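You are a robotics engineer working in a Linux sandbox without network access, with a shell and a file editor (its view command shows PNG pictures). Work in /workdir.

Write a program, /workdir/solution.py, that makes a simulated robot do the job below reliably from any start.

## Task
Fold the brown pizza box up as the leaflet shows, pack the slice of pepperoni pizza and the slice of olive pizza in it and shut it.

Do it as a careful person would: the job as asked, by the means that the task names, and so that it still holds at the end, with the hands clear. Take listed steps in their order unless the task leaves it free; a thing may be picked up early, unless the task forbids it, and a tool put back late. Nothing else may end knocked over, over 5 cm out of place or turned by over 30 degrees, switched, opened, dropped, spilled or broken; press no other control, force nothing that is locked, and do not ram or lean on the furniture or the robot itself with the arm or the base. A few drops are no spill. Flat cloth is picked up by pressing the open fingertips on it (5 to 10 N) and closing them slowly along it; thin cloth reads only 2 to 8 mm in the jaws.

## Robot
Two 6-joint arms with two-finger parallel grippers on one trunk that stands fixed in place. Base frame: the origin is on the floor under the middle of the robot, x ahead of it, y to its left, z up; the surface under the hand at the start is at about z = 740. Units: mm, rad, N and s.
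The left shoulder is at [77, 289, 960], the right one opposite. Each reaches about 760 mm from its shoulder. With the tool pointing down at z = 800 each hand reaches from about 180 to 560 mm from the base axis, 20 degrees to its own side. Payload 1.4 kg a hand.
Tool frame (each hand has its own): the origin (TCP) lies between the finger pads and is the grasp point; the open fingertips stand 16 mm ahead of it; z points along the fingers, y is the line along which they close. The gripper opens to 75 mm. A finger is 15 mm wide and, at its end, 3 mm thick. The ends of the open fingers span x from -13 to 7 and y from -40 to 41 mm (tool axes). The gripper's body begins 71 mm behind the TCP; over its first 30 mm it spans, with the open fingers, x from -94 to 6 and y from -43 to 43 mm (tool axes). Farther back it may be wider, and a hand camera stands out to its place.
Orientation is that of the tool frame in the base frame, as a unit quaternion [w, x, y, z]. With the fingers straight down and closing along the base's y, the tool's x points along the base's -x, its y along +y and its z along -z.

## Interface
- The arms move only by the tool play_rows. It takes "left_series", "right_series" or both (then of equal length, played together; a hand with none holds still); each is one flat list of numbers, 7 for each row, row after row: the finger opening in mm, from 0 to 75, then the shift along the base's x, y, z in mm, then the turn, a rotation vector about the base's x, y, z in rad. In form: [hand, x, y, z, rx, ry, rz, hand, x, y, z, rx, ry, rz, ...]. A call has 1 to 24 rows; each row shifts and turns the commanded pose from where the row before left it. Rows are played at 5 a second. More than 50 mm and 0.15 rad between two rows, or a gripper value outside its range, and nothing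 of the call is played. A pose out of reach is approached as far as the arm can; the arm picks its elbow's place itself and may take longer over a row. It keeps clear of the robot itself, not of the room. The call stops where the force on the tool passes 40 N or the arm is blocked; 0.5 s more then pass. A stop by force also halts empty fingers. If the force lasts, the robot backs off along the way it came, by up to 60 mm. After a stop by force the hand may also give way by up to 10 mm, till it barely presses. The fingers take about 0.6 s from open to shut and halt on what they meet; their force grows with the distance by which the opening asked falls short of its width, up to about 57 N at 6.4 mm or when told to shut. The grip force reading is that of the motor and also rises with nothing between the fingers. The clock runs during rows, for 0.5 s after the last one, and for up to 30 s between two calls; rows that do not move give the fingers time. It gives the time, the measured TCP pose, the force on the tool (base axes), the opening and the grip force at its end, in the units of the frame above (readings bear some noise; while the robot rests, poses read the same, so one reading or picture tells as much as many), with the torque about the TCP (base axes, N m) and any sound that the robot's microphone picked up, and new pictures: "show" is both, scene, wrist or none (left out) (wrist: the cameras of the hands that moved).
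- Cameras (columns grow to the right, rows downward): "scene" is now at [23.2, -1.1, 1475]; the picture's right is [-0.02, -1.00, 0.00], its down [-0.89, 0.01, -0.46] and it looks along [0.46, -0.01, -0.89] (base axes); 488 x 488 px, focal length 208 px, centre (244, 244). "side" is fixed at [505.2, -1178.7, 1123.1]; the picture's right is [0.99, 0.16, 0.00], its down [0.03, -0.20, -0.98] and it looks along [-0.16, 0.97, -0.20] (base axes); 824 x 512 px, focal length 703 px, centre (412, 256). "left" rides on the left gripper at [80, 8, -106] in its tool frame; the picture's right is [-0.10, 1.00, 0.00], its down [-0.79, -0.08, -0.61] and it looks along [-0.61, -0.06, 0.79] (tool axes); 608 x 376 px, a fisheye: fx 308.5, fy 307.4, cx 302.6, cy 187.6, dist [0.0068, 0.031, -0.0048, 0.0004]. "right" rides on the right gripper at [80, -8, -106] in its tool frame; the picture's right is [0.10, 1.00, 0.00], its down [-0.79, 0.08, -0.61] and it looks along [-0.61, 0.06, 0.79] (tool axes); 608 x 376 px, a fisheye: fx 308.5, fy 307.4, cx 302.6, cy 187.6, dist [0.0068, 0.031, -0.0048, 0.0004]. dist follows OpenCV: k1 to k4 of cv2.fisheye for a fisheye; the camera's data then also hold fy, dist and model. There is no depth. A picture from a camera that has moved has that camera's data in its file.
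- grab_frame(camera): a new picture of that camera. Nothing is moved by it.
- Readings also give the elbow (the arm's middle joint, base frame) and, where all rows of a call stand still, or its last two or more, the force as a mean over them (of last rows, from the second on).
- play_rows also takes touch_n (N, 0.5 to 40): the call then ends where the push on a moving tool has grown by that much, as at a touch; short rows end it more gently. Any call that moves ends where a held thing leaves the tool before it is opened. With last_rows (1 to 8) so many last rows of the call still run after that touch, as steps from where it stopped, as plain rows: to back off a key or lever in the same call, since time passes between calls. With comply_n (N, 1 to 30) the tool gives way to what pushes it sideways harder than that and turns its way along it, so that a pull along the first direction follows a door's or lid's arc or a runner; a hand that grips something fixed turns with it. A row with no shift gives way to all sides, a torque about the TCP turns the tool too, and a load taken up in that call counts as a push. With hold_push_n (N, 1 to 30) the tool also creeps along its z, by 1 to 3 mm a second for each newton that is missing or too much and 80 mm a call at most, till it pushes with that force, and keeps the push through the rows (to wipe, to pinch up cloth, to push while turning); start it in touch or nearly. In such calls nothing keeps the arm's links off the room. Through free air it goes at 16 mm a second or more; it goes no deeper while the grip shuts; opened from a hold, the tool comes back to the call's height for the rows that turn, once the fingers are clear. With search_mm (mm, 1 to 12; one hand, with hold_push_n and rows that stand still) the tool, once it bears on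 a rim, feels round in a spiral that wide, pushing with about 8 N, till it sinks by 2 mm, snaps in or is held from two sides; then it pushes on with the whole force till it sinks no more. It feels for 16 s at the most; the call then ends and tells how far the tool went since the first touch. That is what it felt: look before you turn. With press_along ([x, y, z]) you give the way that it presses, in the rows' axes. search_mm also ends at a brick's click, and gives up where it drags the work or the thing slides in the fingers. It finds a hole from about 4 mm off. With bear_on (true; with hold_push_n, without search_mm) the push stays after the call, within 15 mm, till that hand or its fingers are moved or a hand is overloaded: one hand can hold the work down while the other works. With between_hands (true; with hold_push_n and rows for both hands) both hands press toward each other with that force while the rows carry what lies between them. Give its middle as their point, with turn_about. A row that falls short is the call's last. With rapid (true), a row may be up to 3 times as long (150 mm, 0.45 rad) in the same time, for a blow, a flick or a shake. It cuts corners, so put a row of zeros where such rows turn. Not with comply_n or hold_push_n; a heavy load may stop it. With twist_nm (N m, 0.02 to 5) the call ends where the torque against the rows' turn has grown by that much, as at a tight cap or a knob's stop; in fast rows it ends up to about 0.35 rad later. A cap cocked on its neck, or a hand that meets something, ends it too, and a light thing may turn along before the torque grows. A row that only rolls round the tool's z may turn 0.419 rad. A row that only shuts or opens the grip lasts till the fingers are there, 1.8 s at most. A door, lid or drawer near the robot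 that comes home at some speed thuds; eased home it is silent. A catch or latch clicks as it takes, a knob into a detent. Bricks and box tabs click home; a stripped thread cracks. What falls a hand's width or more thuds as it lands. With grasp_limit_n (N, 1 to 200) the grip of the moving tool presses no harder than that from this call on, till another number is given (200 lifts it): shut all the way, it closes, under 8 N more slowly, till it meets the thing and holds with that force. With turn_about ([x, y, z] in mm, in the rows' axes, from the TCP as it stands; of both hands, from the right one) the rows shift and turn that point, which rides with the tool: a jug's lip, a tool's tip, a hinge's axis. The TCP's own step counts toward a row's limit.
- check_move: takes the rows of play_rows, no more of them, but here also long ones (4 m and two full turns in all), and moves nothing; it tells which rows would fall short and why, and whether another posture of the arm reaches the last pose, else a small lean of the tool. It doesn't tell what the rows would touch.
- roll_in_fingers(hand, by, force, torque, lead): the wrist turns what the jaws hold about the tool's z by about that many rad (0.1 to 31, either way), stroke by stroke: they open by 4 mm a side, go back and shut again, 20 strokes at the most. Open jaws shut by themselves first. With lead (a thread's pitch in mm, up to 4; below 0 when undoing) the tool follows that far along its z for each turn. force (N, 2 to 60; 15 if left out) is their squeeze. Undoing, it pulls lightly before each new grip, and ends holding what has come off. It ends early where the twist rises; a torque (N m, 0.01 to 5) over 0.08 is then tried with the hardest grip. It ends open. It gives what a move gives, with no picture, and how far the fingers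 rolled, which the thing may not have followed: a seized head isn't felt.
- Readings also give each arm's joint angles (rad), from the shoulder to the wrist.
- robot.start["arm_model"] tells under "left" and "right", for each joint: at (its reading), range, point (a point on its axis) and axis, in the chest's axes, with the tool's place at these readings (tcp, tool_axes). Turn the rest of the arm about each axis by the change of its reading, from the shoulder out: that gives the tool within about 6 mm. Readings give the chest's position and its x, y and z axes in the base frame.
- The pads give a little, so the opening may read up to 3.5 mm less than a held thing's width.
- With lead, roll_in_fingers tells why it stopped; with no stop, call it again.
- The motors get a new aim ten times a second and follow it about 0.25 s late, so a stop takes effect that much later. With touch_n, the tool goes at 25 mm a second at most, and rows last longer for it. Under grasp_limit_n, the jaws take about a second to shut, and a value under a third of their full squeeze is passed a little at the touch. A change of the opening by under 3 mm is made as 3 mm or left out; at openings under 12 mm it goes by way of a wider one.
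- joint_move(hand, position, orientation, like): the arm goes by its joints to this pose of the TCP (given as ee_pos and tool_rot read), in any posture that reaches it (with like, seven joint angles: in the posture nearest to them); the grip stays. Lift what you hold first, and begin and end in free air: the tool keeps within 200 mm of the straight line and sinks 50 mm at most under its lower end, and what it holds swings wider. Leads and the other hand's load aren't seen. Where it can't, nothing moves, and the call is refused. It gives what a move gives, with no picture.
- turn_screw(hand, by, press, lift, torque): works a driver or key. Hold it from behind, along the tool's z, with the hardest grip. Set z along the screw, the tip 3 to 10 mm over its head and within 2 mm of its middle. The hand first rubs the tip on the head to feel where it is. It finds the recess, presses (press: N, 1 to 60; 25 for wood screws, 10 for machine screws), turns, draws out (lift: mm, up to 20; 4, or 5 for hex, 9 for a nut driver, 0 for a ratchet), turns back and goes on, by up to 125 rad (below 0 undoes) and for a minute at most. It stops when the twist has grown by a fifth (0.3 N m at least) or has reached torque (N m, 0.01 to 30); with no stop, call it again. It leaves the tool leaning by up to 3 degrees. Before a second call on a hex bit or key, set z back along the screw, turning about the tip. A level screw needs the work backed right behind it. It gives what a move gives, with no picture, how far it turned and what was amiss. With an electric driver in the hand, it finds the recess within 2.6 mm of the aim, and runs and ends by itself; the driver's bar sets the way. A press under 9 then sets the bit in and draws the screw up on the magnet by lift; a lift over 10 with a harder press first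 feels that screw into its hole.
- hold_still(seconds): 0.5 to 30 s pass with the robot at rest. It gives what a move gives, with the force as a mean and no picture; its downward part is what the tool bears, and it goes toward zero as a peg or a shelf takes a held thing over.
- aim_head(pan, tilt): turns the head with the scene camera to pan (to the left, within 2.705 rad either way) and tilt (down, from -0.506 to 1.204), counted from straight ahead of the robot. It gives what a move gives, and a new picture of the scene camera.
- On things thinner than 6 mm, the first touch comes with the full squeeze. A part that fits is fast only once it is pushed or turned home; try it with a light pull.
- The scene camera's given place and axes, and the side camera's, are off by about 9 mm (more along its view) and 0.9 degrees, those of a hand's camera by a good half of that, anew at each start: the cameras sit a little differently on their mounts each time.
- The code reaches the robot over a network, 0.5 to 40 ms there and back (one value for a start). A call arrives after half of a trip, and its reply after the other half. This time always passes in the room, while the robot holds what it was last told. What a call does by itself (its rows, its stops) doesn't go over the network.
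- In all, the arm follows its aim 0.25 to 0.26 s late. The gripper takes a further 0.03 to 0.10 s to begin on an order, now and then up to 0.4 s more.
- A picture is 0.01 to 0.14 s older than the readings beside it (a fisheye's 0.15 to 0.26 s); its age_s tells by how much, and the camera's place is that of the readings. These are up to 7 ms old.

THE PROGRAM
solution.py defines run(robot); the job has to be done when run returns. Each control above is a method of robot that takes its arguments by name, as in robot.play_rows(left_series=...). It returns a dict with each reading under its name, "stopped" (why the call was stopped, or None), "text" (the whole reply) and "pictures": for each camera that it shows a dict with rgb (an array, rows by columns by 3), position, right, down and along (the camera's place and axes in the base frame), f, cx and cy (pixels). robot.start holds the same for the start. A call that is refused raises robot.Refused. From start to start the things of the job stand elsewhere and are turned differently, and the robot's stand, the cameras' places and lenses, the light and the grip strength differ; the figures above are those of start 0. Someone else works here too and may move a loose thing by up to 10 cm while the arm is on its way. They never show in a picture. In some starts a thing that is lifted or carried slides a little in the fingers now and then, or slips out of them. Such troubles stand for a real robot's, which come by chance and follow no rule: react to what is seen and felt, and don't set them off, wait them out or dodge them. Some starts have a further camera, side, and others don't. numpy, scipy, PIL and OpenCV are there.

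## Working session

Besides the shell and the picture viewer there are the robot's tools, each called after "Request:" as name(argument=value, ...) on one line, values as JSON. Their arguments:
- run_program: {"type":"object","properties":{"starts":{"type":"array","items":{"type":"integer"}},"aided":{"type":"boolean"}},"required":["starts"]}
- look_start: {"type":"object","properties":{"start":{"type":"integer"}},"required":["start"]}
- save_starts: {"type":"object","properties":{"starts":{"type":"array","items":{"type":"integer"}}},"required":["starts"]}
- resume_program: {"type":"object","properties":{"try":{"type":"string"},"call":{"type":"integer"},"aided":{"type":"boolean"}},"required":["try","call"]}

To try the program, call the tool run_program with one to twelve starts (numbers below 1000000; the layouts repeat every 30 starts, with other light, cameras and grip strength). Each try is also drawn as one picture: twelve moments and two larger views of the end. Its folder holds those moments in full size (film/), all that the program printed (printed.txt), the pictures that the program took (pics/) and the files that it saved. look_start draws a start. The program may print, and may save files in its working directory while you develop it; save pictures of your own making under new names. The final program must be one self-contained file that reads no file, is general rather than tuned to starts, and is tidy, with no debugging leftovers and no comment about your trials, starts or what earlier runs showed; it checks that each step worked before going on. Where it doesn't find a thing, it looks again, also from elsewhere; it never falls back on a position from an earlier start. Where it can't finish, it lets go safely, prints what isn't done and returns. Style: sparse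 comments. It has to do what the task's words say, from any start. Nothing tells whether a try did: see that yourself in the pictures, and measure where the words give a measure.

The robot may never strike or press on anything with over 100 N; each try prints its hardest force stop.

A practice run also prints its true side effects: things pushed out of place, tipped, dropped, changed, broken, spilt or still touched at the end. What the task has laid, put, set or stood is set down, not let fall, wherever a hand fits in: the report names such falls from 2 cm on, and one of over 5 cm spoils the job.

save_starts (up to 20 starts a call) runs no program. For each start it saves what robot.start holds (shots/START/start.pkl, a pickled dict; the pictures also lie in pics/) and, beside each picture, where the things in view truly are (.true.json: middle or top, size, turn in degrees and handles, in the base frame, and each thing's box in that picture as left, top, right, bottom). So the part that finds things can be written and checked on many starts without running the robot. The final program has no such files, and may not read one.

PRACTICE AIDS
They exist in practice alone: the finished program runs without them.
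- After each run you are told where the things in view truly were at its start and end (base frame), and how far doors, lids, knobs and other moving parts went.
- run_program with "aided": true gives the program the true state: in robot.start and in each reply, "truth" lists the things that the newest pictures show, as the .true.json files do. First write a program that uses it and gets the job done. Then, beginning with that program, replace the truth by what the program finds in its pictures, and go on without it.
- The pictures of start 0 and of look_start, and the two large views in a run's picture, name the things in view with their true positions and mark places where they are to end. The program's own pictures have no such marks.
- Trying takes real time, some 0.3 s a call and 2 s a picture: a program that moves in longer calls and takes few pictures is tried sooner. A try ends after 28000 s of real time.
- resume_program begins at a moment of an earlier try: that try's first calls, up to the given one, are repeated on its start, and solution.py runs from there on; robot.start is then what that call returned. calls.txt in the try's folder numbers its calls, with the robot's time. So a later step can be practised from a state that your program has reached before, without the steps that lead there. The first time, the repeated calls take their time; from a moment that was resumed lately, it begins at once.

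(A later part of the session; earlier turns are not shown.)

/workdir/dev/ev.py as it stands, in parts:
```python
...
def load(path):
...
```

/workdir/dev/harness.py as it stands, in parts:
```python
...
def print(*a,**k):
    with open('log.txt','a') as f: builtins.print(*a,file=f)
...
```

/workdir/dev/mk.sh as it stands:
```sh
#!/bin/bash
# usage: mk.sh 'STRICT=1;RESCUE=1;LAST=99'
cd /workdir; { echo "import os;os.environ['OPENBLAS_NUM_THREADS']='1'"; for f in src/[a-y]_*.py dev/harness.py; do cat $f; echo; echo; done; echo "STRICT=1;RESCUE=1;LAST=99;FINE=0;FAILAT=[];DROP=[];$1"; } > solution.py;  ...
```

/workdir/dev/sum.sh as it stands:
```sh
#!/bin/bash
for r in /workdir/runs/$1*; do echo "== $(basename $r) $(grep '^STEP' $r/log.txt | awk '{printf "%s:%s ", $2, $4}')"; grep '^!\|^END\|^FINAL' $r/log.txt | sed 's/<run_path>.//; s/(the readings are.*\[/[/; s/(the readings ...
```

```bash
cd /workdir && cat dev/dry.py; export OMP_NUM_THREADS=1; dev/mk.sh 'STRICT=0;RESCUE=0'; (python3 dev/dry.py 3 | tail -8) & (python3 dev/dry.py 18 | tail -8); wait
```

```text
"""Kinematic dry run: vision replaced by expectations."""
import sys,os,pickle;sys.path.insert(0,'/workdir');os.makedirs('/tmp/dry',exist_ok=True);os.chdir('/tmp/dry');open('log.txt','w')
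import solution as S,numpy as np,traceback,time
W=pickle.load(open('/workdir/dev/worlds2.pkl','rb'))
class Mock:
    class Refused(Exception): pass
    n=rows=0
    def reply(s,cam=None):
        r={'stopped':None,'text':'','clock':1.0,'pictures':{},'heard':'click'};s.n+=1
        for n,a in s.job.arms.items(): r.update({n+'_joint angles':np.insert(a.q_plan,2,0),n+'_width':max(a.opening,s.w),n+'_force':[0,0,0],n+'_grip_force':0})
        if cam: r['pictures'][cam]=s.start['pictures'][cam]
        return r
    def play_rows(s,**k): s.rows+=max(len(v)//7 for n,v in k.items() if 'series' in n);return s.reply()
    def grab_frame(s,camera): return s.reply(camera)
for k in map(int,sys.argv[1:]):
    w=W[k];m=Mock();m.w=2;m.start=pickle.load(open(f'/workdir/shots/{k}/start.pkl','rb'));j=m.job=S.Job(m);t0=time.time()
    S.Tracker.update=S.Tracker.calibrate=S.Tracker.see_fingertips=S.Job.track=lambda *a,**k:1
    S.Tracker.recognise=lambda t,v,st,h:([t.expect(h,*a) for h,a in st[0].items()],st[0])[1]
    S.find_box=lambda *a:(w['box'].copy(),1);S.find_board=lambda *a:(w['board'],1);S.find_leaflet=lambda *a:(w['leaflet'],1);S.find_table_edge=lambda *a:w['edges'][0]
    j.spot_slices=lambda arm,kinds,*a:{k:w['slices'][S.KINDS.index(k)].copy() for k in kinds};j.sight=lambda arm,kind,place,floor:place
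    def rk(kind,place,rake=j.rake):
        ok=rake(kind,place);p=w['slices'][S.KINDS.index(kind)];nc.append('rake' if ok else 'norake')
        if ok:
            near=np.clip(S.within(w['board'],j.hand_for(p).chain.foot),42-S.BOARD,S.BOARD-42)*(1,1,0);d=S.placed(w['board'],near[None])[0]-S.placed(p,12*S.Y[None])[0]
            p[:2]+=(S.unit(d)*min(110,S.norm(d)))[:2]
        return ok
    def sv(arm,way,*a,serve=j.serve): nc.append(arm.side[0]+'%d/%d/%d'%way.grip);serve(arm,way,*a)
    j.serve=sv
    def ly(arm,way,place,lay=j.lay):
        i=int(np.argmin([S.apart(p,arm.load[1]) for p in w['slices']]));lay(arm,way,place);w['slices'][i]=place
    j.rake,j.lay=rk,ly;w['slices']=list(w['slices'])
    nc=[]
    def cr(arm,way,path,car=j.carry):
        nc.append(i);car(arm,way,path)
        for n,p in enumerate(w['slices']):
            q=S.within(path[0],p)
            if i==14 and np.abs(q[:2]).max()<80: w['slices'][n]=path[-1]+S.turn(S.Z,path[-1][2])@q
    j.carry=cr
    def lg(*a): raise
    j.report=lg
    try:
        for i,st in enumerate(j.steps()):
            if i==14: pickle.dump([{k:v for k,v in vars(o).items() if not callable(v) and k not in('robot','arms','left','right','box','chain','planner')} for o in(j,j.left,j.right,j.box)],open(f'p{k}.pkl','wb')) if not os.environ.get('PACK') else [vars(o).update(d) for o,d in zip((j,j.left,j.right,j.box),pickle.load(open(f'p{k}.pkl','rb')))]
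            if i<14 and os.environ.get('PACK'): continue
            m.w=43 if 'pack' in st[0] else 1
            if not j.achieve(*st[1:]): raise S.Failed(st[0])
        print(k,'ok',m.n,m.rows,nc,round(time.time()-t0),flush=True)
    except S.Failed as e: print(k,'step',i,e,[f'{x.name}:{x.lineno}' for x in traceback.extract_tb(e.__traceback__)][-5:],flush=True)
18 ok 676 4948 [1, 1, 2, 3, 4, 6, 11, 13, 'r0/16/4', 'rake', 14, 'r180/16/0'] 32
3 step 15 shut the lid ['<module>:46']
```

```bash
cd /workdir && export OMP_NUM_THREADS=1; sed -i 's/^    j.report=lg/    j.report=lg;j.covered=lambda a:True/' dev/dry.py; (python3 dev/dry.py 3 | tail -8) & (python3 dev/dry.py 15 | tail -8); wait; cat dev/gr.py
```

```text
15 ok 691 4937 [1, 2, 3, 4, 6, 7, 10, 11, 13, 14, 'r0/8/-4', 'l0/8/-4'] 35
3 ok 695 5076 [1, 2, 3, 4, 6, 7, 10, 11, 13, 'l0/8/0', 14, 'r180/16/4'] 41
import re,glob,sys
for pat in sys.argv[1:]:
  for f in sorted(glob.glob(f'/workdir/runs/{pat}*/log.txt')):
    out=[];cur=None
    for l in open(f):
        m=re.search(r'^    \d+ (\w+):.* w(-?[\d.]+) g(-?[\d.]+)',l)
        if not m: continue
        n,w,g=m[1],float(m[2]),float(m[3])
        if n=='take': cur=[];mx=0
        elif cur is not None and n in('clench','nip'): cur.append(f'{w:.1f}/{g:.0f}')
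        elif cur and g>0.8: mx=max(mx,g);lw=w
        elif cur: out.append(' '.join(cur)+f' m{mx:.0f}');cur=None
    if out: print(f.split('/')[3].replace('_start',':'),' | '.join(out))
```

Request:
resume_program(try="104_start223", call=555, aided=true)

```text
start 223: the program ran to its end; ended at 1631 s after 215 calls; force stops 0; side effects: pizza olive broken; picture: runs/111_start223/film.png
truly, at the start (base frame, mm): brown pizza box middle [407.0, 174.0, 741.0], turned 21.0 degrees; slice of pepperoni pizza middle [371.0, -225.0, 761.0], turned -85.0 degrees; brown pizza box inside top [406.0, 176.0, 743.0], turned 21.0 degrees; slice of olive pizza middle [342.0, -122.0, 761.0], turned 97.0 degrees; wooden serving board middle [357.0, -174.0, 746.0], turned 15.0 degrees; brown pizza box left front ear middle [347.0, 25.0, 741.0], turned to -0.0 degrees (shut 90.0, open 0.0); brown pizza box left side middle [304.0, 134.0, 741.0], turned to 0.0 degrees (shut 90.0, open 0.0); brown pizza box left back ear middle [262.0, 241.0, 741.0], turned to 0.0 degrees (shut 90.0, open 0.0); brown pizza box inner wall middle [469.0, 16.0, 741.0], turned to 0.0 degrees (shut 90.0, open 0.0); brown pizza box back wall middle [364.0, 282.0, 741.0], turned to -0.0 degrees (shut 90.0, open 0.0); brown pizza box wall top middle [459.0, 41.0, 741.0], turned to -0.0 degrees (shut 90.0, open 0.0); brown pizza box front wall middle [449.0, 67.0, 741.0], turned to -0.0 degrees (shut 90.0, open 0.0); brown pizza box left lid wing middle [229.0, 351.0, 741.0], turned to 0.0 degrees (shut 90.0, open 0.0); brown pizza box lid middle [324.0, 385.0, 741.0], turned to 0.0 degrees (shut 90.0, open 0.0); brown pizza box right side middle [510.0, 215.0, 741.0], turned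 to 0.0 degrees (shut 90.0, open 0.0); brown pizza box right back ear middle [467.0, 322.0, 741.0], turned to 0.0 degrees (shut 90.0, open 0.0)
truly, at the end (base frame, mm): brown pizza box middle [369.0, 75.0, 741.0], turned 14.0 degrees; slice of pepperoni pizza middle [408.0, 85.0, 752.0], turned 46.0 degrees; brown pizza box inside top [368.0, 77.0, 743.0], turned 14.0 degrees; slice of olive pizza middle [340.0, 58.0, 752.0], turned -135.0 degrees; brown pizza box back wall middle [346.0, 165.0, 766.0], turned to 87.6 degrees (shut 90.0, open 0.0); brown pizza box left back ear middle [289.0, 146.0, 766.0], turned to 89.7 degrees (shut 90.0, open 0.0); wooden serving board middle [357.0, -174.0, 746.0], turned 15.0 degrees; brown pizza box right back ear middle [404.0, 175.0, 765.0], turned to 89.9 degrees (shut 90.0, open 0.0)
truly, parts that move: brown pizza box left front ear turns from 90 (shut) to 0 (open) degrees: -0 at the start, -0.8 to 172 on the way, 89.6 at the end; brown pizza box left side turns from 90 (shut) to 0 (open) degrees: 0 at the start, 0 to 134.6 on the way, 89.6 at the end; brown pizza box left back ear turns from 90 (shut) to 0 (open) degrees: 0 at the start, -0.8 to 172 on the way, 89.7 at the end; brown pizza box inner wall turns from 90 (shut) to 0 (open) degrees: 0 at the start, 0 to 101 on the way, 89.3 at the end; brown pizza box back wall turns from 90 (shut) to 0 (open) degrees: -0 at the start, -0.9 to 90.5 on the way, 87.6 at the end; brown pizza box wall top turns from 90 (shut) to 0 (open) degrees: -0 at the start, -0.1 to 98.2 on the way, 89.8 at the end; brown pizza box front wall turns from 90 (shut) to 0 (open) degrees: -0 at the start, -0 to 91.4 on the way, 89.4 at the end; brown pizza box left lid wing turns from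 90 (shut) to 0 (open) degrees: 0 at the start, 0 to 172 on the way, 94 at the end
```

```bash
cd /workdir && python3 dev/gr.py 111; dev/sum.sh 111 130 12; grep -n "^STEP" runs/111_start223/log.txt; cat dev/lg.sh; awk '/^STEP 14/,/^STEP 15/' runs/111_start223/log.txt | cut -c1-150
```

```text
111:223 2.4/32 m32
== 111_start223 14:0 15:710 
! 584 FAILED the slice has moved pack:2473 serve:2499 take:2521 sight:2481
! 723 left hand out of reach, approached as far as the arm can row 4 (row 4: the arm would meet the robot's body; short by 10.0 mm
END done 769 1631.1
FINAL s-=89 s+=90 fe+=90 be+=90 fe-=90 be-=90 front=91 top=90 inner=89 w+=90 w-=94 flap=86 back=88 lid=94
2:STEP 14 call 0 1306s cpu1 pack the slices
175:STEP 15 call 710 0s cpu17 shut the lid
#!/bin/bash
# lg.sh run-glob from to
awk -v a=$2 -v b=$3 '{n=$1; if($1=="!")n=$2; if($1 ~ /^[LG][0-9]/)n=substr($1,2); if(n+0>=a && n+0<=b) print}' /workdir/runs/$1/log.txt | sed 's/^ *//; s/\. / /g; s/\.\]/]/g; s/\[ /[/g' | cut -c1-${4:-170}
STEP 14 call 0 1306s cpu1 pack the slices
    556 travel:1237 r[-187. -296. 159.] lag[-0.6 -0.6 1.3] w75.0 g0.1 F[ 1. 0. -0.] |  454 196 741 15.0 0
    557 spot_slices:2415 r[-190. -297. 158.] lag[2.5 0.5 1.8] w75.0 g0.0 F[ 1. 0. -0.] |  454 196 741 15.0 0
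  S558 pepperoni [ 368.7 -226.   -85.3] 0.86 [-1.3 -4.8 -1.2]
  S558 pepperoni [ 368.7 -226.   -85.3] 0.86 [-1.3 -4.9 -1.2]
  S558 olive [ 335.9 -122.7   97.8] 0.82 [-3.6 -4.1 -0.1]
  S558 olive [ 335.9 -122.7   98. ] 0.82 [-3.6 -4.1  0.2]
  carry l ('side', -1) [448.  201.7  15.2] [383.3 132.6  25.5]
    560 travel:1237 r[-390. -600. 228.] lag[3.1 0.8 0.3] w75.0 g0.0 F[ 0. 0. -1.] |  454 196 741 15.0 0
    561 travel:1237 l[-99. -30. 69.] lag[ 7.6 -3. 4.8] w45.6 g0.0 F[-1. 1. 0.] |  454 196 741 15.0 0
    562 pinch:2091 l[-98. -33. 69.] lag[ 6.4 -0.8 5.2] w45.6 g0.1 F[-1. 1. 0.] |  454 196 741 15.0 0
  L563 l ok0.54 e[ 1.   1.  -0.4] 
    564 pinch:2094 l[-89. -40. 66.] lag[0.8 3.6 0.2] w45.6 g0.1 F[-2. 1. 0.] |  454 196 741 15.0 0
    565 pinch:2094 l[-89. -36. 63.] lag[-0.1 0.6 1. ] w45.6 g0.0 F[ 0. -1. 0.] |  454 196 741 15.0 0
    566 pinch:2096 l[-89. -36. 28.] lag[2.6 0.8 0.8] w45.6 g0.0 F[-0. 1. 1.] |  454 196 741 15.0 0
    567 pinch:2096 l[-88. -36. 27.] lag[1. 1.1 1.7] w45.6 g0.0 F[-0. -0. 0.] |  454 196 741 15.0 0
    568 pinch:2096 l[-89. -35. 26.] lag[ 1.9 -0.3 0.5] w45.6 g0.1 F[ 1. -2. -1.] |  454 196 741 15.0 0
    569 pinch:2096 l[-89. -34. 27.] lag[ 1.8 -0.8 0.4] w45.6 g0.1 F[ 1. -1. -1.] |  454 196 741 15.0 0
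    570 clench:1218 l[-89. -33. 28.] lag[ 2.3 -2.5 1.5] w11.6 g0.0 F[ 0. -0. -1.] |  454 196 741 15.0 0
    571 clench:1218 l[-88. -32. 28.] lag[ 1.9 -2.6 1.1] w2.4 g23.3 F[ 0. -1. -0.] |  454 196 742 15.0 0
    572 pinch:2100 l[-88. -32. 28.] lag[ 1.9 -2.6 1.1] w2.2 g31.9 F[-0. -0. -0.] |  454 196 742 15.0 0
    573 carry:2077 l[-157. -97. 29.] lag[-2.7 -1.3 1.6] w2.2 g31.8 F[-0. 2. 1.] |  393 129 742 25.0 0
    574 carry:2077 l[-159. -97. 29.] lag[-1.7 -0.2 0.3] w2.2 g31.4 F[ 2. -1. -1.] |  392 129 742 25.0 0
    575 carry:2083 l[-87. -35. 92.] lag[-0.3 0.8 -0.6] w45.6 g0.0 F[ 0. 0. -1.] |  391 129 741 25.0 0
  L576 l ok0.60 e[ 1.  -2.9 -0.1] 
    577 travel:1237 l[ 7. 383. 231.] lag[ 1. 0.3 -0.5] w45.6 g0.0 F[2. 0. 1.] |  391 129 741 25.0 0
  plan [385.4 130.3  25.7] r:Servergri[0. 8. 4.],ber[-36.  -6.   4.],cos-6.0 2s
    578 travel:1237 r[-168. -197. 85.] lag[-0. -1.6 -1.8] w70.0 g0.2 F[-0. -0. 2.] |  391 129 741 25.0 0
    579 spot_slices:2415 r[-168. -197. 85.] lag[-0.8 -2. -1.8] w70.0 g0.0 F[0. 0. 1.] |  391 129 741 25.0 0
  S580 olive [ 340.2 -119.4   96.8] 0.84 [ 0.7 -0.8 -1. ]
  S580 olive [ 340.1 -119.4   96.9] 0.84 [ 0.6 -0.8 -1. ]
    581 take:2520 r[-156. -201. 48.] lag[-2.2 -1.3 -0.4] w64.0 g0.0 F[-1. -1. 1.] |  391 129 741 25.0 0
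    582 take:2520 r[-158. -202. 48.] lag[ 0.3 -0.3 -0.6] w64.0 g0.1 F[0. 0. 0.] |  391 129 741 25.0 0
    583 sight:2478 r[-158. -202. 48.] lag[ 0.3 -0.3 -0.6] w64.0 g0.0 F[0. 0. 0.] |  391 129 741 25.0 0
  G584 olive 0.80 sq0.99 floor 12 moved [-27.6 -14.8   0.8] err [ 1.2 -0.6  0.8] 12.0 0
! 584 FAILED the slice has moved pack:2473 serve:2499 take:2521 sight:2481
    585 let_go:2679 r[-159. -198. 123.] lag[-2. -0.4 -0.6] w75.0 g0.0 F[ 0. -0. -0.] |  391 129 741 25.0 0
    586 travel:1237 r[-404. -480. 230.] lag[ 1.7 -1.6 -1.3] w75.0 g0.1 F[-0. 1. -1.] |  391 129 741 25.0 0
    587 travel:1237 l[ -3. 16. 129.] lag[4.9 3.7 3.4] w75.0 g0.0 F[-1. 1. -2.] |  391 129 741 25.0 0
    588 inspect:1969 l[ -3. 15. 129.] lag[4. 4.9 2.8] w75.0 g0.2 F[-1. 2. -0.] |  391 129 741 25.0 0
  L589 l ok0.66 e[ 2.5 -0.1 -0.1] 
    590 travel:1237 l[ 3. 381. 229.] lag[2.2 0.5 1.2] w75.0 g0.0 F[ 1. 0. -0.] |  391 129 741 25.0 0
    591 travel:1237 r[-179. -276. 161.] lag[ 1.8 -3.5 0.4] w75.0 g0.0 F[0. 0. 1.] |  391 129 741 25.0 0
    592 spot_slices:2415 r[-179. -275. 161.] lag[ 1.2 -3.8 0.4] w75.0 g0.0 F[-0. 0. 1.] |  391 129 741 25.0 0
  S593 pepperoni [ 368.6 -223.   -86.1] 0.88 [-1.5 -1.8 -2. ]
  S593 pepperoni [ 368.6 -222.9  -85.9] 0.88 [-1.5 -1.8 -1.8]
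  S593 olive [ 353.5 -145.2   96.1] 0.83 [-3.3 -0.9 -0.8]
  S593 olive [ 353.5 -145.2   96.2] 0.83 [-3.3 -0.9 -0.7]
  plan [386.9 133.   25.7] r:Servergri[0. 8. 4.],ber[-36.  -6.   4.],cos-6.0 0s
    595 travel:1237 r[-168. -228. 82.] lag[ 1.9 1. -0.3] w70.0 g0.1 F[-0. -0. 1.] |  391 129 741 25.0 0
    596 spot_slices:2415 r[-166. -226. 82.] lag[ 0.4 -0.4 0.1] w70.0 g0.0 F[-0. -0. 1.] |  391 129 741 25.0 0
  S597 olive [ 355.7 -144.8   97.3] 0.84 [-1.2 -0.4  0.4]
  S597 olive [ 355.7 -144.7   96. ] 0.84 [-1.2 -0.4 -0.8]
    598 take:2520 r[-159. -234. 48.] lag[ 1.3 0.6 -0.8] w64.0 g0.0 F[ 0. -1. 0.] |  391 129 741 25.0 0
    599 sight:2478 r[-159. -234. 48.] lag[ 1.3 0.6 -0.8] w64.0 g0.1 F[-0. 0. 1.] |  391 129 741 25.0 0
  G600 olive 0.89 sq0.99 floor 12 moved [-0.3 -1.   0.2] err [-0.2 -0.6 -0.7] 12.0 0
    601 take:2520 r[-160. -234. 34.] lag[ 2.7 -0. -0.6] w64.0 g0.1 F[0. 1. 1.] |  391 129 741 25.0 0
    602 take:2520 r[-157. -234. 33.] lag[0.1 0.3 0.8] w64.0 g0.0 F[-0. -0. 1.] |  391 129 741 25.0 0
    603 sight:2478 r[-157. -234. 33.] lag[0.1 0.4 0.8] w64.0 g0.1 F[-0. 1. 1.] |  391 129 741 25.0 0
  G604 olive 0.88 sq0.99 floor 12 moved [ 0.2 -0.8  0.2] err [ 0.6 -0.3 -0.5] 12.0 0
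    605 take:2524 r[-155. -235. 16.] lag[-1.2 0.3 -0.5] w64.0 g0.0 F[1. 1. 1.] |  391 129 741 25.0 0
    606 nip:1228 r[-154. -234. 16.] lag[-2.2 0.3 -0.5] w60.0 g0.1 F[-0. 0. 1.] |  391 129 741 25.0 0
    607 nip:1228 r[-154. -235. 15.] lag[-1.7 0.3 0.1] w56.0 g0.1 F[0. 0. 1.] |  391 129 741 25.0 0
    608 nip:1228 r[-155. -235. 15.] lag[-0.8 0.4 0.7] w52.0 g0.0 F[-0. 0. 1.] |  391 129 741 25.0 0
    609 nip:1228 r[-155. -234. 15.] lag[-1.3 0.1 0.7] w48.0 g0.1 F[-0. 0. 1.] |  391 129 741 25.0 0
    610 nip:1228 r[-155. -234. 15.] lag[-1.3 0.2 0.7] w45.0 g0.0 F[0. 0. 1.] |  391 129 741 25.0 0
! 611 stopped in row 3 (right hand): the held thing left the tool; the commanded pose is now the measured one
    611 nip:1228 r[-155. -234. 15.] lag[-1.3 0.2 0.7] w39.2 g4.0 F[-0. 0. 1.] |  391 129 741 25.0 0
    614 nip:1228 l[ -0. 381. 229.] lag[5.5 0.3 0.8] w75.0 g0.0 F[ 1. -1. -1.] r[-155. -234. 15.] lag[-1.2 0.3 0.7] w42.2 g0.6 F[-1. -1. 1.] |  391 129
! 615 stopped in row 3 (right hand): the held thing left the tool; the commanded pose is now the measured one
    615 nip:1228 r[-155. -235. 15.] lag[-0.7 0.5 0.6] w38.8 g1.5 F[-1. 0. 2.] |  391 129 741 25.0 0
    618 nip:1228 l[ -1. 381. 229.] lag[6. 0.4 0.7] w75.0 g0.0 F[ 1. -1. -0.] r[-155. -235. 15.] lag[-0.8 1.1 0.6] w38.8 g1.7 F[0. 0. 3.] |  391 129 74
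! 619 stopped in row 3 (right hand): the held thing left the tool; the commanded pose is now the measured one
    619 nip:1228 r[-155. -235. 15.] lag[-0.7 0.5 0.6] w36.2 g4.5 F[-0. -0. 2.] |  391 129 741 25.0 0
    622 nip:1228 l[ -1. 381. 229.] lag[ 6.1 -0.2 0.7] w75.0 g0.0 F[ 1. -0. -0.] r[-155. -235. 15.] lag[-0.8 1.1 0.6] w36.2 g4.0 F[-0. 1. 3.] |  391 12
    623 take:2529 r[-159. -236. 18.] lag[2.4 1.3 1.8] w36.2 g4.4 F[-0. 0. -1.] |  391 129 741 25.0 0
    624 check_hold:2486 r[-158. -235. 33.] lag[1.7 1.3 2.4] w36.2 g3.9 F[-0. -1. -2.] |  391 129 741 25.0 0
    625 sight:2478 r[-158. -235. 33.] lag[2.2 1.3 2.3] w36.2 g4.4 F[-0. 0. -1.] |  391 129 741 25.0 0
  G626 olive 0.75 sq0.88 floor 31 moved [ 0.8  1.  -1.3] err [-0.5 -0.5 -1.6] 31.0 0
    627 serve:2500 r[-156. -237. 82.] lag[0.1 1.2 1.3] w36.2 g4.6 F[-0. 0. -1.] |  391 129 741 25.0 0
    628 travel:1237 r[-18. -11. 82.] lag[ 3. -0.8 3.8] w36.2 g4.6 F[-2. -2. -1.] |  391 129 741 25.0 0
    629 serve:2501 r[-18. -11. 83.] lag[ 2.6 -1. 2.8] w36.2 g3.8 F[-3. -2. -0.] |  391 129 741 25.0 0
  L630 r ok0.58 e[-2.2  0.1 -0.2] 
    631 sight:2478 r[-14. -13. 83.] lag[ 2.6 -1. 2.8] w36.2 g4.7 F[-3. -2. -1.] |  391 129 741 25.0 0
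  G632 olive 0.74 sq0.88 floor 80 moved [ 0.3 -0.4  0.8] err [-4.4  2.5 -0.3] 78.0 1
    633 serve:2509 r[-30. -13. 38.] lag[-0.9 -0. 2.7] w36.2 g4.1 F[ 2. 1. -2.] |  391 129 741 25.0 0
    634 lay:2541 r[-32. -14. 10.] lag[1.7 0.3 5.7] w36.2 g4.4 F[ 0. 0. -1.] |  391 129 741 25.0 0
    635 lay:2541 r[-33. -16. 9.] lag[2.4 2.2 4.8] w36.2 g3.9 F[ 2. 2. -1.] |  391 129 741 25.0 0
    636 lay:2541 r[-35. -16. 10.] lag[3.2 2. 2.4] w36.2 g4.5 F[ 0. -1. -2.] |  391 129 741 25.0 0
    637 lay:2541 r[-27. -13. 17.] lag[-4.7 -1.4 -4. ] w36.2 g4.3 F[ 1. 1. -2.] |  391 129 741 25.0 0
    638 lay:2543 r[-31. -14. 9.] lag[ 0.5 0.4 -1.5] w36.2 g4.5 F[1. 0. 1.] |  391 129 741 25.0 0
    639 lay:2546 r[-27. -11. 10.] lag[-3.1 -2.5 -2.4] w48.2 g0.2 F[-0. -0. 2.] |  391 128 741 25.0 0
    640 serve:2513 r[-29. -13. 93.] lag[-1.6 -0.4 -4.8] w48.2 g0.0 F[ 0. -0. -1.] |  391 128 741 25.0 0
  L641 r ok0.54 e[-2.1 -0.4  0. ] 
    642 travel:1237 r[-208. -465. 207.] lag[-191.3 -20.9 22.1] w48.2 g0.1 F[ 1. -1. 0.] |  391 128 741 25.0 0
    643 travel:1237 r[-400. -486. 231.] lag[ 0.9 0.2 -2. ] w48.2 g0.0 F[ 1. -1. 0.] |  391 128 741 25.0 0
    644 travel:1237 l[ -3. 32. 161.] lag[4.3 0.3 1. ] w75.0 g0.0 F[-2. 2. -2.] |  391 128 741 25.0 0
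    645 spot_slices:2415 l[ -2. 32. 161.] lag[3.6 0.4 1. ] w75.0 g0.1 F[-1. 2. -0.] |  391 128 741 25.0 0
  S646 pepperoni [ 361.9  105.3 -126.3] 0.53 [ -8.1 326.4 -42.1]
  S646 pepperoni [ 361.9  105.4 -126.1] 0.53 [ -8.1 326.5 -42. ]
  S646 olive [ 362.2  106.  -123.8] 0.84 [ 2.2 -3.8 -0.7]
  S646 olive [ 362.2  105.9 -124.4] 0.84 [ 2.2 -3.9 -1.2]
    647 find_slices:2440 l[ -2. 32. 161.] lag[3.6 0.4 1. ] w75.0 g0.1 F[-1. 1. -0.] |  391 128 741 25.0 0
  L648 l ok0.60 e[ 0.1 -0.4 -0. ] 
    649 travel:1237 l[ 5. 381. 232.] lag[ 3. -0.2 -1.5] w75.0 g0.1 F[ 1. -0. 1.] |  391 128 741 25.0 0
    650 travel:1237 r[-172. -277. 162.] lag[-2.2 -3.2 -0.5] w75.0 g0.0 F[0. 1. 2.] |  391 128 741 25.0 0
    651 spot_slices:2415 r[-171. -276. 162.] lag[-3.1 -3.7 -0.5] w75.0 g0.2 F[0. 0. 0.] |  391 128 741 25.0 0
  S652 pepperoni [ 368.3 -222.7  -85.6] 0.88 [-1.8 -1.6 -1.4]
  S652 pepperoni [ 368.3 -222.7  -85.6] 0.88 [-1.8 -1.6 -1.4]
  carry l ('side', -1) [383.7 132.   25.6] [357.7  75.1  17.2]
    654 travel:1237 r[-402. -487. 229.] lag[ 1.4 1.7 -0.9] w75.0 g0.1 F[-0. -0. -1.] |  391 128 741 25.0 0
    655 travel:1237 l[-94. -38. 79.] lag[ 3.4 4.4 -4.6] w45.0 g0.0 F[-1. 1. 0.] |  391 128 741 25.0 0
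    656 pinch:2091 l[-94. -39. 78.] lag[ 3.3 5.4 -4.4] w45.0 g0.2 F[-0. 1. 0.] |  391 128 741 25.0 0
  L657 l ok0.62 e[ 5.4 -1.7  0.5] 
    658 pinch:2094 l[-91. -33. 67.] lag[ 1.9 -2.7 -1.1] w45.0 g0.0 F[-1. 3. 0.] |  391 128 741 25.0 0
    659 pinch:2094 l[-89. -37. 67.] lag[ 0.2 0.6 -1. ] w45.0 g0.0 F[-0. 2. -1.] |  391 128 741 25.0 0
    660 pinch:2096 l[-88. -28. 27.] lag[ 1.4 -6.6 2.3] w45.0 g0.1 F[-0. -1. 1.] |  391 128 741 25.0 0
    661 pinch:2096 l[-85. -39. 29.] lag[-0.2 4.7 0.4] w45.0 g0.1 F[-0. 2. 0.] |  391 128 741 25.0 0
    662 pinch:2096 l[-86. -36. 31.] lag[-0.7 0.6 -4.5] w45.0 g0.1 F[ 1. -2. -2.] |  391 128 741 25.0 0
    663 pinch:2096 l[-86. -35. 32.] lag[-0.6 -0.6 -2.7] w45.0 g0.2 F[-0. 1. 1.] |  391 128 741 25.0 0
    664 clench:1218 l[-86. -34. 29.] lag[-0.7 -1.4 0.3] w2.4 g32.5 F[-1. 1. 0.] |  394 130 742 25.0 0
    665 pinch:2100 l[-86. -34. 29.] lag[-0.7 -1.4 0.3] w2.2 g32.2 F[-1. 2. 0.] |  394 130 742 25.0 0
    666 carry:2077 l[-141. -57. 30.] lag[-2.5 -0.6 0.9] w2.2 g32.5 F[ 1. 2. -1.] |  363 76 742 17.0 0
    667 carry:2083 l[-86. -34. 93.] lag[-0.6 -0.6 0.4] w44.8 g0.2 F[ 0. 0. -1.] |  363 76 741 17.0 0
  L668 l ok0.60 e[ 4.  -3.8 -0.1] 
    669 travel:1237 l[ -6. 425. 232.] lag[-0.5 -1.5 -1.7] w44.8 g0.1 F[1. 1. 0.] |  363 76 741 17.0 0
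  plan [360.4  76.7  17.6] r:Servergri[180.   8.  -4.],ber[36.  6.  1.],cos-5.0 1s
    670 travel:1237 r[ -81. -282. 86.] lag[-1.8 -3.4 -2.9] w70.0 g0.1 F[-0. 1. 0.] |  363 76 741 17.0 0
    671 spot_slices:2415 r[ -78. -282. 86.] lag[-4.5 -3.2 -2.8] w70.0 g0.0 F[-0. -0. 1.] |  363 76 741 17.0 0
  S672 pepperoni [ 370.5 -224.   -85.3] 0.91 [ 0.5 -2.9 -1.2]
  S672 pepperoni [ 370.5 -224.   -85.1] 0.91 [ 0.5 -2.8 -1. ]
    673 take:2520 r[ -72. -292. 49.] lag[-2.8 0.9 -1.9] w64.0 g0.0 F[-0. 0. 1.] |  363 76 741 17.0 0
    674 take:2520 r[ -74. -292. 47.] lag[-1.5 0.4 0.1] w64.0 g0.1 F[-2. 0. 0.] |  363 76 741 17.0 0
    675 sight:2478 r[ -74. -291. 47.] lag[-1.3 0.2 0.1] w64.0 g0.1 F[-2. 0. 0.] |  363 76 741 17.0 0
  G676 pepperoni 0.93 sq0.99 floor 12 moved [-1.7 -1.2  0.8] err [-0.9 -1.2 -0.1] 12.0 0
    677 take:2520 r[ -79. -289. 33.] lag[2.8 0.3 0.1] w64.0 g0.1 F[-0. -0. 0.] |  363 76 741 17.0 0
    678 take:2520 r[ -74. -290. 33.] lag[-1.9 0.9 0.6] w64.0 g0.0 F[-0. -1. 0.] |  363 76 741 17.0 0
    679 take:2520 r[ -77. -288. 32.] lag[ 1.4 -1. 1.8] w64.0 g0.0 F[ 1. -0. -1.] |  363 76 741 17.0 0
    680 take:2520 r[ -77. -289. 32.] lag[0.7 1. 0.8] w64.0 g0.0 F[-2. 0. 0.] |  363 76 741 17.0 0
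    681 sight:2478 r[ -77. -289. 32.] lag[0.7 1. 0.8] w64.0 g0.1 F[-1. 0. 0.] |  363 76 741 17.0 0
  G682 pepperoni 0.92 sq0.99 floor 12 moved [-0.3  1.5 -0.3] err [ 0.6 -0.7 -0.4] 12.0 0
    683 take:2524 r[ -75. -289. 17.] lag[ 0.2 0.5 -1. ] w64.0 g0.1 F[0. 0. 0.] |  363 76 741 17.0 0
    684 nip:1228 r[ -75. -289. 16.] lag[ 0.1 0.5 -0.4] w60.0 g0.0 F[-0. 0. 1.] |  363 76 741 17.0 0
    685 nip:1228 r[ -75. -289. 16.] lag[ 0.1 0.5 -0.4] w57.0 g0.0 F[-0. 0. 1.] |  363 76 741 17.0 0
    686 nip:1228 r[ -75. -289. 16.] lag[ 0.1 0.5 -0.4] w54.0 g0.0 F[-0. 0. 1.] |  363 76 741 17.0 0
    687 nip:1228 r[ -75. -289. 15.] lag[0.6 0.4 0.2] w50.4 g1.1 F[0. 0. 0.] |  363 76 741 17.0 0
    688 nip:1228 r[ -75. -289. 15.] lag[0.6 0.5 0.2] w45.6 g4.1 F[-0. 0. 0.] |  363 76 741 17.0 0
    689 take:2529 r[ -73. -289. 22.] lag[-1.5 0.5 -2.1] w45.6 g3.9 F[ 1. -0. -2.] |  363 76 741 17.0 0
    690 check_hold:2486 r[ -74. -290. 37.] lag[-0.5 1.2 -1.1] w45.6 g3.6 F[-1. 1. -0.] |  363 76 741 17.0 0
    691 sight:2478 r[ -75. -290. 37.] lag[ 0. 1.1 -1.1] w45.6 g4.2 F[-0. 0. -2.] |  363 76 741 17.0 0
  G692 pepperoni 0.91 sq0.88 floor 34 moved [ 0.1 -2.4  0.6] err [-1.  -1.  -1.1] 35.0 1
    693 serve:2500 r[ -70. -290. 85.] lag[-2.1 0.7 -1.3] w45.6 g4.1 F[ 1. -0. -2.] |  363 76 741 17.0 0
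    694 travel:1237 r[16. 9. 84.] lag[2.7 0.6 1.7] w45.6 g3.8 F[-3. -2. -2.] |  363 76 741 17.0 0
    695 serve:2501 r[15. 9. 84.] lag[3.4 0.2 1.3] w45.6 g4.4 F[-2. -1. -1.] |  363 76 741 17.0 0
  L696 r ok0.52 e[ 1.4 -4.  -0.2] s-=89-7 
    697 sight:2478 r[18. 9. 84.] lag[3.4 0.2 1.3] w45.6 g4.4 F[-2. -1. -0.] |  363 76 741 17.0 0
  G698 pepperoni 0.91 sq0.88 floor 82 moved [-0.   0.3  0. ] err [-4.   2.4 -0.8] 78.0 1
    699 serve:2509 r[32. 14. 39.] lag[ 0. -0.3 1.2] w45.6 g3.9 F[-3. -2. -1.] |  363 76 741 17.0 0
    700 lay:2541 r[29. 12. 13.] lag[2.4 1.4 2.6] w45.6 g3.9 F[ 1. 0. -0.] |  363 76 741 17.0 0
    701 lay:2541 r[32. 12. 13.] lag[-0.5 1.1 0.4] w45.6 g4.5 F[ 1. 1. -1.] |  363 76 741 17.0 0
    702 lay:2543 r[34. 14. 10.] lag[-2.4 -1.2 -2.4] w45.6 g4.1 F[1. 1. 0.] |  363 76 741 17.0 0
    703 lay:2546 r[35. 15. 10.] lag[-3.4 -1.4 -2.3] w57.6 g0.0 F[0. 0. 1.] |  363 76 741 17.0 0
    704 serve:2513 r[33. 12. 92.] lag[-1.3 1.6 -3. ] w57.6 g0.0 F[-0. -0. -1.] |  363 76 741 17.0 0
  L705 r ok0.64 e[ 0.1 -3.2 -0.2] s-=89-7 
    706 travel:1237 r[-287. -494. 234.] lag[ 2.4 0.6 -5.6] w57.6 g0.0 F[-1. -1. 1.] |  363 76 741 17.0 0
    707 travel:1237 l[ -2. 32. 161.] lag[2.7 1. 0.5] w74.8 g0.0 F[-1. 0. -0.] |  363 76 741 17.0 0
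    708 spot_slices:2415 l[ -1. 31. 161.] lag[2.2 1.5 0.5] w74.8 g0.1 F[-1. 1. -0.] |  363 76 741 17.0 0
  S709 pepperoni [401.   89.8  48.1] 0.90 [ 4.7 -2.5 -0.8]
  S709 pepperoni [401.1  89.9  48.3] 0.90 [ 4.8 -2.4 -0.6]
  S709 olive [ 333.2   56.7 -132.3] 0.83 [ 3.4 -4.5 -1.2]
  S709 olive [ 333.2   56.8 -132.4] 0.83 [ 3.5 -4.5 -1.3]
    710 find_slices:2440 l[ -1. 31. 161.] lag[2.2 1.5 0.5] w74.8 g0.0 F[-1. 1. -0.] |  363 76 741 17.0 0
  L711 l ok0.66 e[ 5.7 -0.1  0.2] 
STEP 15 call 710 0s cpu17 shut the lid
```

```bash
cd /workdir && python3 - <<'P'
import pickle,glob
for n in (604,626,632,646,709):
    r=pickle.load(open(f'runs/111_start223/v/{n:04d}.pkl','rb'))
    print(n,r['T'].get('slice of olive pizza'))
P
ls runs/111_start223; cat runs/111_start223/printed.txt | tail; sed -n 50,72p runs/111_start223/calls.txt | cut -c1-260; sed -n '/^class Server/,/^class Raker/p' src/e_moves.py; grep -n "take:\|clench" runs/104_start223/log.txt | awk -F: '$1>600' | tail -22 | cut -c1-120; grep "w[0-9]" runs/110_start223/log.txt | cut -c1-120 | tail -60
```

```text
604 {'name': 'slice of olive pizza', 'centre': [359.0, -148.0, 761.0], 'size': [65.0, 99.0, 18.0], 'yaw': 96.0, 'tilt': 0, 'foot_top_z': [752.0, 770.0]}
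626 {'name': 'slice of olive pizza', 'centre': [358.0, -149.0, 780.0], 'size': [65.0, 99.0, 18.0], 'yaw': 96.0, 'tilt': 0, 'foot_top_z': [770.0, 790.0]}
632 {'name': 'slice of olive pizza', 'centre': [378.0, 113.0, 827.0], 'size': [65.0, 99.0, 18.0], 'yaw': -124.0, 'tilt': 1, 'foot_top_z': [817.0, 837.0]}
646 {'name': 'slice of olive pizza', 'centre': [366.0, 106.0, 752.0], 'size': [65.0, 99.0, 18.0], 'yaw': -124.0, 'tilt': 0, 'foot_top_z': [743.0, 761.0]}
709 {'name': 'slice of olive pizza', 'centre': [335.0, 58.0, 752.0], 'size': [65.0, 99.0, 18.0], 'yaw': -132.0, 'tilt': 0, 'foot_top_z': [743.0, 761.0]}
calls.txt
ck15.key
ck15.pkl
film
film.png
log.txt
pics
printed.txt
solution.py
v
50 110.1 s play_rows
51 110.1 s grab_frame
52 112.3 s grab_frame
53 116.0 s play_rows
54 117.5 s play_rows
55 117.5 s grab_frame
56 119.6 s play_rows
57 120.5 s play_rows
58 121.4 s play_rows
59 126.3 s play_rows
60 129.7 s play_rows
61 134.0 s play_rows
62 134.0 s grab_frame
63 136.1 s play_rows
64 169.8 s play_rows
65 174.6 s play_rows
66 179.1 s play_rows
67 179.1 s grab_frame
68 181.2 s play_rows
69 210.1 s play_rows
70 215.2 s play_rows
71 220.1 s play_rows
72 220.1 s grab_frame
class Server:
    """Takes a slice by its cut sides, next to its centre of weight, and lays it in the box."""

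    def __init__(self, flip, pitch, lean, berth=None, cost=0):
        self.grip, self.berth, self.hold = (flip, pitch, lean), berth, 0
        self.r = attitude(flip - 90, (lean, 0), pitch)
        low = 3 + 5 * abs(np.sin(rad(pitch))) + 18 * abs(np.sin(rad(lean)))
        self.p = vec(0, 5 + pitch / 6 if flip else 11 - pitch / 6, low - CARD / 2)
        self.cost = cost or pitch ** 2 / 100 + max(0, 8 - pitch) / 6 + lean ** 2 / 14 + flip / 120

    @classmethod
    def ways(cls):
        return [cls(*way) for way in grid((0, 180), range(-16, 41, 8), range(-12, 13, 4))]

    def pose(self, floor, opening, place=(0, 0, 0)):
        """In the frame in which the slice has that place."""
        spin = turn(Z, place[2])
        return Pose(vec(*place[:2], floor) + spin @ self.p, spin @ self.r, opening)

    def hover(self, floor):
        return self.pose(floor + 12, 70).off(-55 * self.r[:, 2])

    def entering(self, height):
        """Nearer to the middle of the box, clear of its walls."""
        return self.pose(height, self.hold, self.berth * vec(0.6, 0.6, 1))

    def slip(self, by):
        self.p, self.r = (self.p - by * vec(1, 1, 0)) @ turn(Z, by[2]), turn(Z, -by[2]) @ self.r

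    def keys(self):
        if self.berth is None:
            return [self.hover(BOARD[2]), self.pose(BOARD[2], 70), self.pose(85, 70)]
        return [self.pose(CARD, 56, self.berth), self.pose(85, 56, self.berth), self.entering(80)]


class Raker:
623:    604 take:2508 r[-205. -191. 17.] lag[ 1.1 0.7 -1. ] w64.0 g0.0 F[-1. -1. 3.] |  418 115 741 31.0 0
624:    605 take:2508 r[-205. -190. 16.] lag[ 1.4 0.3 -0.6] w64.0 g0.1 F[ 0. -1. 3.] |  418 115 741 31.0 0
625:    606 take:2508 r[-204. -190. 16.] lag[ 0.9 0.3 -0.5] w64.0 g0.2 F[ 1. -1. 4.] |  418 115 741 31.0 0
626:    607 clench:1217 r[-204. -188. 16.] lag[ 0.2 -2.5 0. ] w42.6 g2.9 F[ 0. -0. 2.] |  418 115 741 31.0 0
627:    608 clench:1217 r[-204. -188. 16.] lag[ 0.2 -2.5 0. ] w42.6 g3.1 F[ 0. -1. 2.] |  418 115 741 31.0 0
628:    609 clench:1217 r[-206. -187. 18.] lag[ 2.1 -2.3 1.3] w42.6 g2.8 F[ 0. -0. -2.] |  418 115 741 31.0 0
674:    651 clench:1217 l[85. 1. 30.] lag[ 1.5 -1.1 -1.4] w2.8 g10.7 F[ 1. -1. 0.] |  414 111 742 31.0 0
685:    660 take:2504 r[ 25. -326. 46.] lag[6.4 0.5 1.8] w66.6 g0.1 F[-0. 1. 0.] |  339 98 741 1.0 0
686:    661 take:2504 r[ 31. -325. 45.] lag[ 0.2 -0.7 2.2] w66.6 g0.1 F[-1. 0. -0.] |  339 98 741 1.0 0
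687:    662 take:2504 r[ 29. -326. 46.] lag[ 1.6 0.6 -0. ] w66.6 g0.1 F[-1. -0. -0.] |  339 98 741 1.0 0
690:    665 take:2504 r[ 26. -326. 32.] lag[4.5 1.2 1.9] w66.6 g0.0 F[ 0. -0. 1.] |  339 98 741 1.0 0
691:    666 take:2504 r[ 29. -325. 30.] lag[0.7 0.5 2.5] w66.6 g0.0 F[ 1. -0. -1.] |  339 98 741 1.0 0
692:    667 take:2504 r[ 27. -326. 30.] lag[2.9 0.9 1.9] w66.6 g0.1 F[ 0. 0. -1.] |  339 98 741 1.0 0
693:    668 take:2504 r[ 31. -325. 33.] lag[-0.6 0. -0.7] w66.6 g0.0 F[-0. -0. -1.] |  339 98 741 1.0 0
696:    671 take:2508 r[ 31. -323. 17.] lag[ 1. 0.7 -1.5] w66.6 g0.0 F[-0. -0. 1.] |  339 98 741 1.0 0
697:    672 take:2508 r[ 33. -322. 16.] lag[-1.5 -0.2 -0.5] w66.6 g0.1 F[-1. -1. 1.] |  339 98 741 1.0 0
698:    673 take:2508 r[ 35. -322. 16.] lag[-3.8 -0.8 -0.8] w66.6 g0.0 F[-2. 0. 1.] |  339 98 741 1.0 0
699:    674 take:2508 r[ 33. -322. 15.] lag[-0.9 -0.1 0.4] w66.6 g0.0 F[ 1. -1. 2.] |  339 98 741 1.0 0
700:    675 clench:1217 r[ 32. -321. 15.] lag[-0.6 -1.2 1. ] w43.6 g11.5 F[0. 0. 2.] |  339 98 741 1.0 0
701:    676 clench:1217 r[ 33. -321. 15.] lag[-1.1 -1.2 1. ] w39.6 g1.8 F[ 0. -0. 1.] |  339 98 741 1.0 0
702:    677 clench:1217 r[ 33. -321. 15.] lag[-1.1 -1.2 1. ] w40.2 g7.1 F[-0. -0. 2.] |  339 98 741 1.0 0
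703:    678 clench:1217 r[ 26. -323. 18.] lag[5.4 0.4 1.9] w40.2 g7.2 F[ 0. -0. -2.] |  339 98 741 1.0 0
    56 spot_slices:2403 r[-175. -360. 79.] lag[ 0.3 -0.8 2. ] w70.0 g0.0 F[-0. -0. 1.] |  None None
    58 exp:2910 r[-177. -360. 44.] lag[ 1.9 -1.8 2. ] w64.0 g0.1 F[-0. 1. 0.] |  None None
    59 exp:2910 r[-177. -362. 42.] lag[1.6 0.4 2.7] w64.0 g0.0 F[ 2. -1. -0.] |  None None
    60 exp:2910 r[-176. -362. 45.] lag[-0.2 0.5 -1.4] w64.0 g0.2 F[-0. 0. -1.] |  None None
    61 sight:2466 r[-175. -362. 46.] lag[-0.5 0.6 -1.8] w64.0 g0.1 F[-0. 0. -1.] |  None None
    63 exp:2910 r[-177. -361. 32.] lag[ 2. -0.3 -0.1] w64.0 g0.0 F[0. 1. 1.] |  None None
    64 exp:2910 r[-172. -362. 30.] lag[-4.1 1.2 1.3] w64.0 g0.0 F[-1. 0. -0.] |  None None
    65 exp:2910 r[-175. -362. 31.] lag[-0.7 0.8 -0.5] w64.0 g0.1 F[ 3. -0. -1.] |  None None
    66 sight:2466 r[-174. -362. 32.] lag[-1.1 0.8 -1.1] w64.0 g0.2 F[ 2. -0. -1.] |  None None
    68 exp:2911 r[-175. -362. 15.] lag[0.8 0.5 0.3] w64.0 g0.0 F[-0. -0. 1.] |  None None
    69 exp:2914 r[-173. -362. 15.] lag[-0.7 0.8 0.6] w64.0 g0.0 F[-0. -0. 1.] |  None None
    70 exp:2916 r[-174. -362. 15.] lag[-0.1 0.8 0.5] w58.0 g0.1 F[-0. -0. 1.] |  None None
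    71 exp:2916 r[-174. -362. 15.] lag[-0.1 0.8 0.5] w54.0 g0.3 F[-0. 0. 1.] |  None None
    72 exp:2916 r[-174. -361. 15.] lag[0.3 0.2 0.4] w50.2 g1.2 F[-1. 0. 2.] |  None None
    75 exp:2916 l[-50. 345. 232.] lag[2.6 0.3 0.8] w75.0 g0.1 F[1. 0. 0.] r[-174. -361. 15.] lag[-0.3 -0.4 0.5] w50.2 g1
    76 exp:2916 r[-173. -360. 15.] lag[-0.6 -0.9 0.2] w46.0 g3.2 F[ 0. -0. 2.] |  None None
    77 exp:2920 r[-174. -360. 15.] lag[-0.3 -1. 0.6] w46.0 g3.5 F[ 1. -0. 1.] |  None None
    78 exp:2914 r[-174. -361. 15.] lag[ 0.3 -0.3 0.7] w65.0 g0.1 F[ 0. -0. 1.] |  None None
    79 exp:2916 r[-176. -361. 14.] lag[ 1.7 -0.2 1.4] w55.2 g0.1 F[ 0. -0. 0.] |  None None
    80 exp:2916 r[-176. -361. 14.] lag[ 1.7 -0.2 1.4] w52.0 g0.6 F[ 0. -0. 0.] |  None None
    81 exp:2916 r[-176. -361. 14.] lag[ 1.7 -0.6 1.4] w49.8 g0.7 F[ 0. -0. 0.] |  None None
    84 exp:2916 l[-51. 345. 231.] lag[3.7 0.2 1.2] w75.0 g0.0 F[ 1. -0. 1.] r[-176. -361. 14.] lag[ 1.7 -0.6 1.4] w49.8 
    85 exp:2916 r[-176. -361. 14.] lag[ 1.7 -0.6 1.4] w46.0 g3.5 F[ 1. -0. 0.] |  None None
    88 exp:2916 l[-51. 344. 231.] lag[3.9 0.6 1.2] w75.0 g0.0 F[1. 1. 1.] r[-175. -361. 14.] lag[ 1.2 -0.5 1.4] w46.0 g4
    89 exp:2920 r[-175. -361. 14.] lag[ 1.2 -0.5 1.4] w46.0 g3.9 F[ 0. -0. 0.] |  None None
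    90 exp:2914 r[-176. -361. 14.] lag[ 1.9 -0.2 2. ] w65.0 g0.1 F[ 0. -0. 1.] |  None None
    91 exp:2916 r[-176. -361. 14.] lag[ 1.9 -0.2 2. ] w56.4 g0.1 F[ 0. -0. 0.] |  None None
    92 exp:2916 r[-176. -361. 14.] lag[ 1.9 -0.6 2. ] w50.8 g1.0 F[ 1. -0. 0.] |  None None
    93 exp:2916 r[-176. -361. 14.] lag[ 1.9 -0.6 2. ] w47.2 g3.4 F[ 0. -0. 0.] |  None None
    94 exp:2920 r[-176. -361. 14.] lag[ 1.9 -0.6 2. ] w47.2 g3.3 F[ 0. -0. 0.] |  None None
    95 exp:2914 r[-176. -361. 14.] lag[ 1.9 -0.6 2. ] w65.2 g0.0 F[ 0. -0. 0.] |  None None
    96 exp:2916 r[-176. -361. 14.] lag[ 1.9 -0.2 2. ] w53.4 g0.1 F[ 0. -0. 0.] |  None None
    97 exp:2916 r[-176. -361. 14.] lag[ 1.9 -0.2 2. ] w51.8 g0.6 F[ 0. -0. 0.] |  None None
    98 exp:2916 r[-176. -361. 14.] lag[ 1.9 -0.2 2. ] w46.8 g4.4 F[-0. -0. 1.] |  None None
    99 exp:2920 r[-176. -361. 14.] lag[ 1.9 -0.2 2. ] w46.8 g4.4 F[ 0. 0. -0.] |  None None
    100 exp:2914 r[-176. -361. 14.] lag[ 1.9 -0.2 2. ] w64.8 g0.0 F[0. 0. 0.] |  None None
    101 exp:2916 r[-176. -361. 14.] lag[ 1.9 -0.2 2. ] w53.0 g1.4 F[ 0. -0. 0.] |  None None
    102 exp:2916 r[-176. -361. 14.] lag[ 1.9 -0.2 2. ] w51.2 g1.7 F[ 0. -0. -0.] |  None None
    103 exp:2916 r[-176. -361. 14.] lag[ 1.9 -0.2 2. ] w49.8 g3.2 F[-0. -0. 0.] |  None None
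    104 exp:2920 r[-176. -361. 14.] lag[ 1.9 -0.2 2. ] w49.4 g2.6 F[ 0. 0. -0.] |  None None
    105 exp:2914 r[-176. -361. 14.] lag[ 1.9 -0.2 2. ] w65.4 g0.0 F[ 0. -0. 0.] |  None None
    106 exp:2916 r[-176. -361. 14.] lag[ 1.9 -0.2 2. ] w51.6 g1.7 F[1. 0. 0.] |  None None
    109 exp:2916 l[-51. 344. 231.] lag[3.7 1. 1.2] w75.0 g0.1 F[ 1. -0. 0.] r[-176. -361. 14.] lag[ 1.9 -0.2 2. ] w51.4 
    110 exp:2916 r[-176. -361. 14.] lag[ 1.9 -0.2 2. ] w50.2 g1.9 F[ 1. -0. 1.] |  None None
    111 exp:2916 r[-176. -361. 14.] lag[ 1.9 -0.2 2. ] w49.2 g3.1 F[ 0. -0. 0.] |  None None
    112 exp:2920 r[-176. -361. 14.] lag[ 1.9 -0.2 2. ] w49.2 g3.7 F[ 0. -0. 0.] |  None None
    113 exp:2914 r[-176. -361. 14.] lag[ 1.9 -0.2 2. ] w65.2 g0.1 F[0. 0. 0.] |  None None
    114 exp:2916 r[-176. -361. 14.] lag[ 1.9 -0.2 2. ] w51.6 g1.5 F[0. 0. 0.] |  None None
    117 exp:2916 l[-51. 345. 231.] lag[4. 0.2 1.1] w75.0 g0.1 F[ 1. -0. 1.] r[-176. -361. 14.] lag[ 1.9 -0.2 2. ] w52.0 
    118 exp:2916 r[-176. -361. 14.] lag[ 1.9 -0.2 2. ] w48.4 g4.6 F[ 0. -0. 0.] |  None None
    121 exp:2916 l[-51. 345. 231.] lag[4. 0.2 1.1] w75.0 g0.0 F[1. 0. 0.] r[-176. -361. 14.] lag[ 1.9 -0.2 2. ] w48.4 g5
    122 exp:2920 r[-176. -361. 14.] lag[ 1.9 -0.2 2. ] w48.4 g4.8 F[ 0. 0. -0.] |  None None
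    123 exp:2922 r[-176. -361. 91.] lag[ 2.3 -0.3 0.5] w65.6 g0.1 F[ 1. -0. -2.] |  None None
    124 travel:1227 r[-179. -246. 86.] lag[-0.9 -3.9 -4.8] w69.6 g0.0 F[ 1. -0. -0.] |  None None
    125 spot_slices:2403 r[-179. -246. 86.] lag[-0.7 -3.6 -4.4] w69.6 g0.2 F[ 2. 0. -0.] |  None None
    127 exp:2910 r[-180. -249. 48.] lag[ 1.7 -2.4 -2.3] w66.4 g0.2 F[-1. -0. 1.] |  None None
    128 exp:2910 r[-178. -250. 45.] lag[-0.5 -0.9 1. ] w66.4 g0.1 F[-0. 1. 2.] |  None None
    129 sight:2466 r[-178. -251. 45.] lag[-0.5 -0.8 1. ] w66.4 g0.0 F[0. 0. 1.] |  None None
    131 let_go:2665 r[-178. -253. 121.] lag[-0.5 2. -0.5] w75.0 g0.1 F[ 0. 1. -1.] |  None None
    132 travel:1227 r[-405. -550. 231.] lag[ 3.3 2.4 -1.2] w75.0 g0.1 F[-0. -1. 1.] |  None None
```

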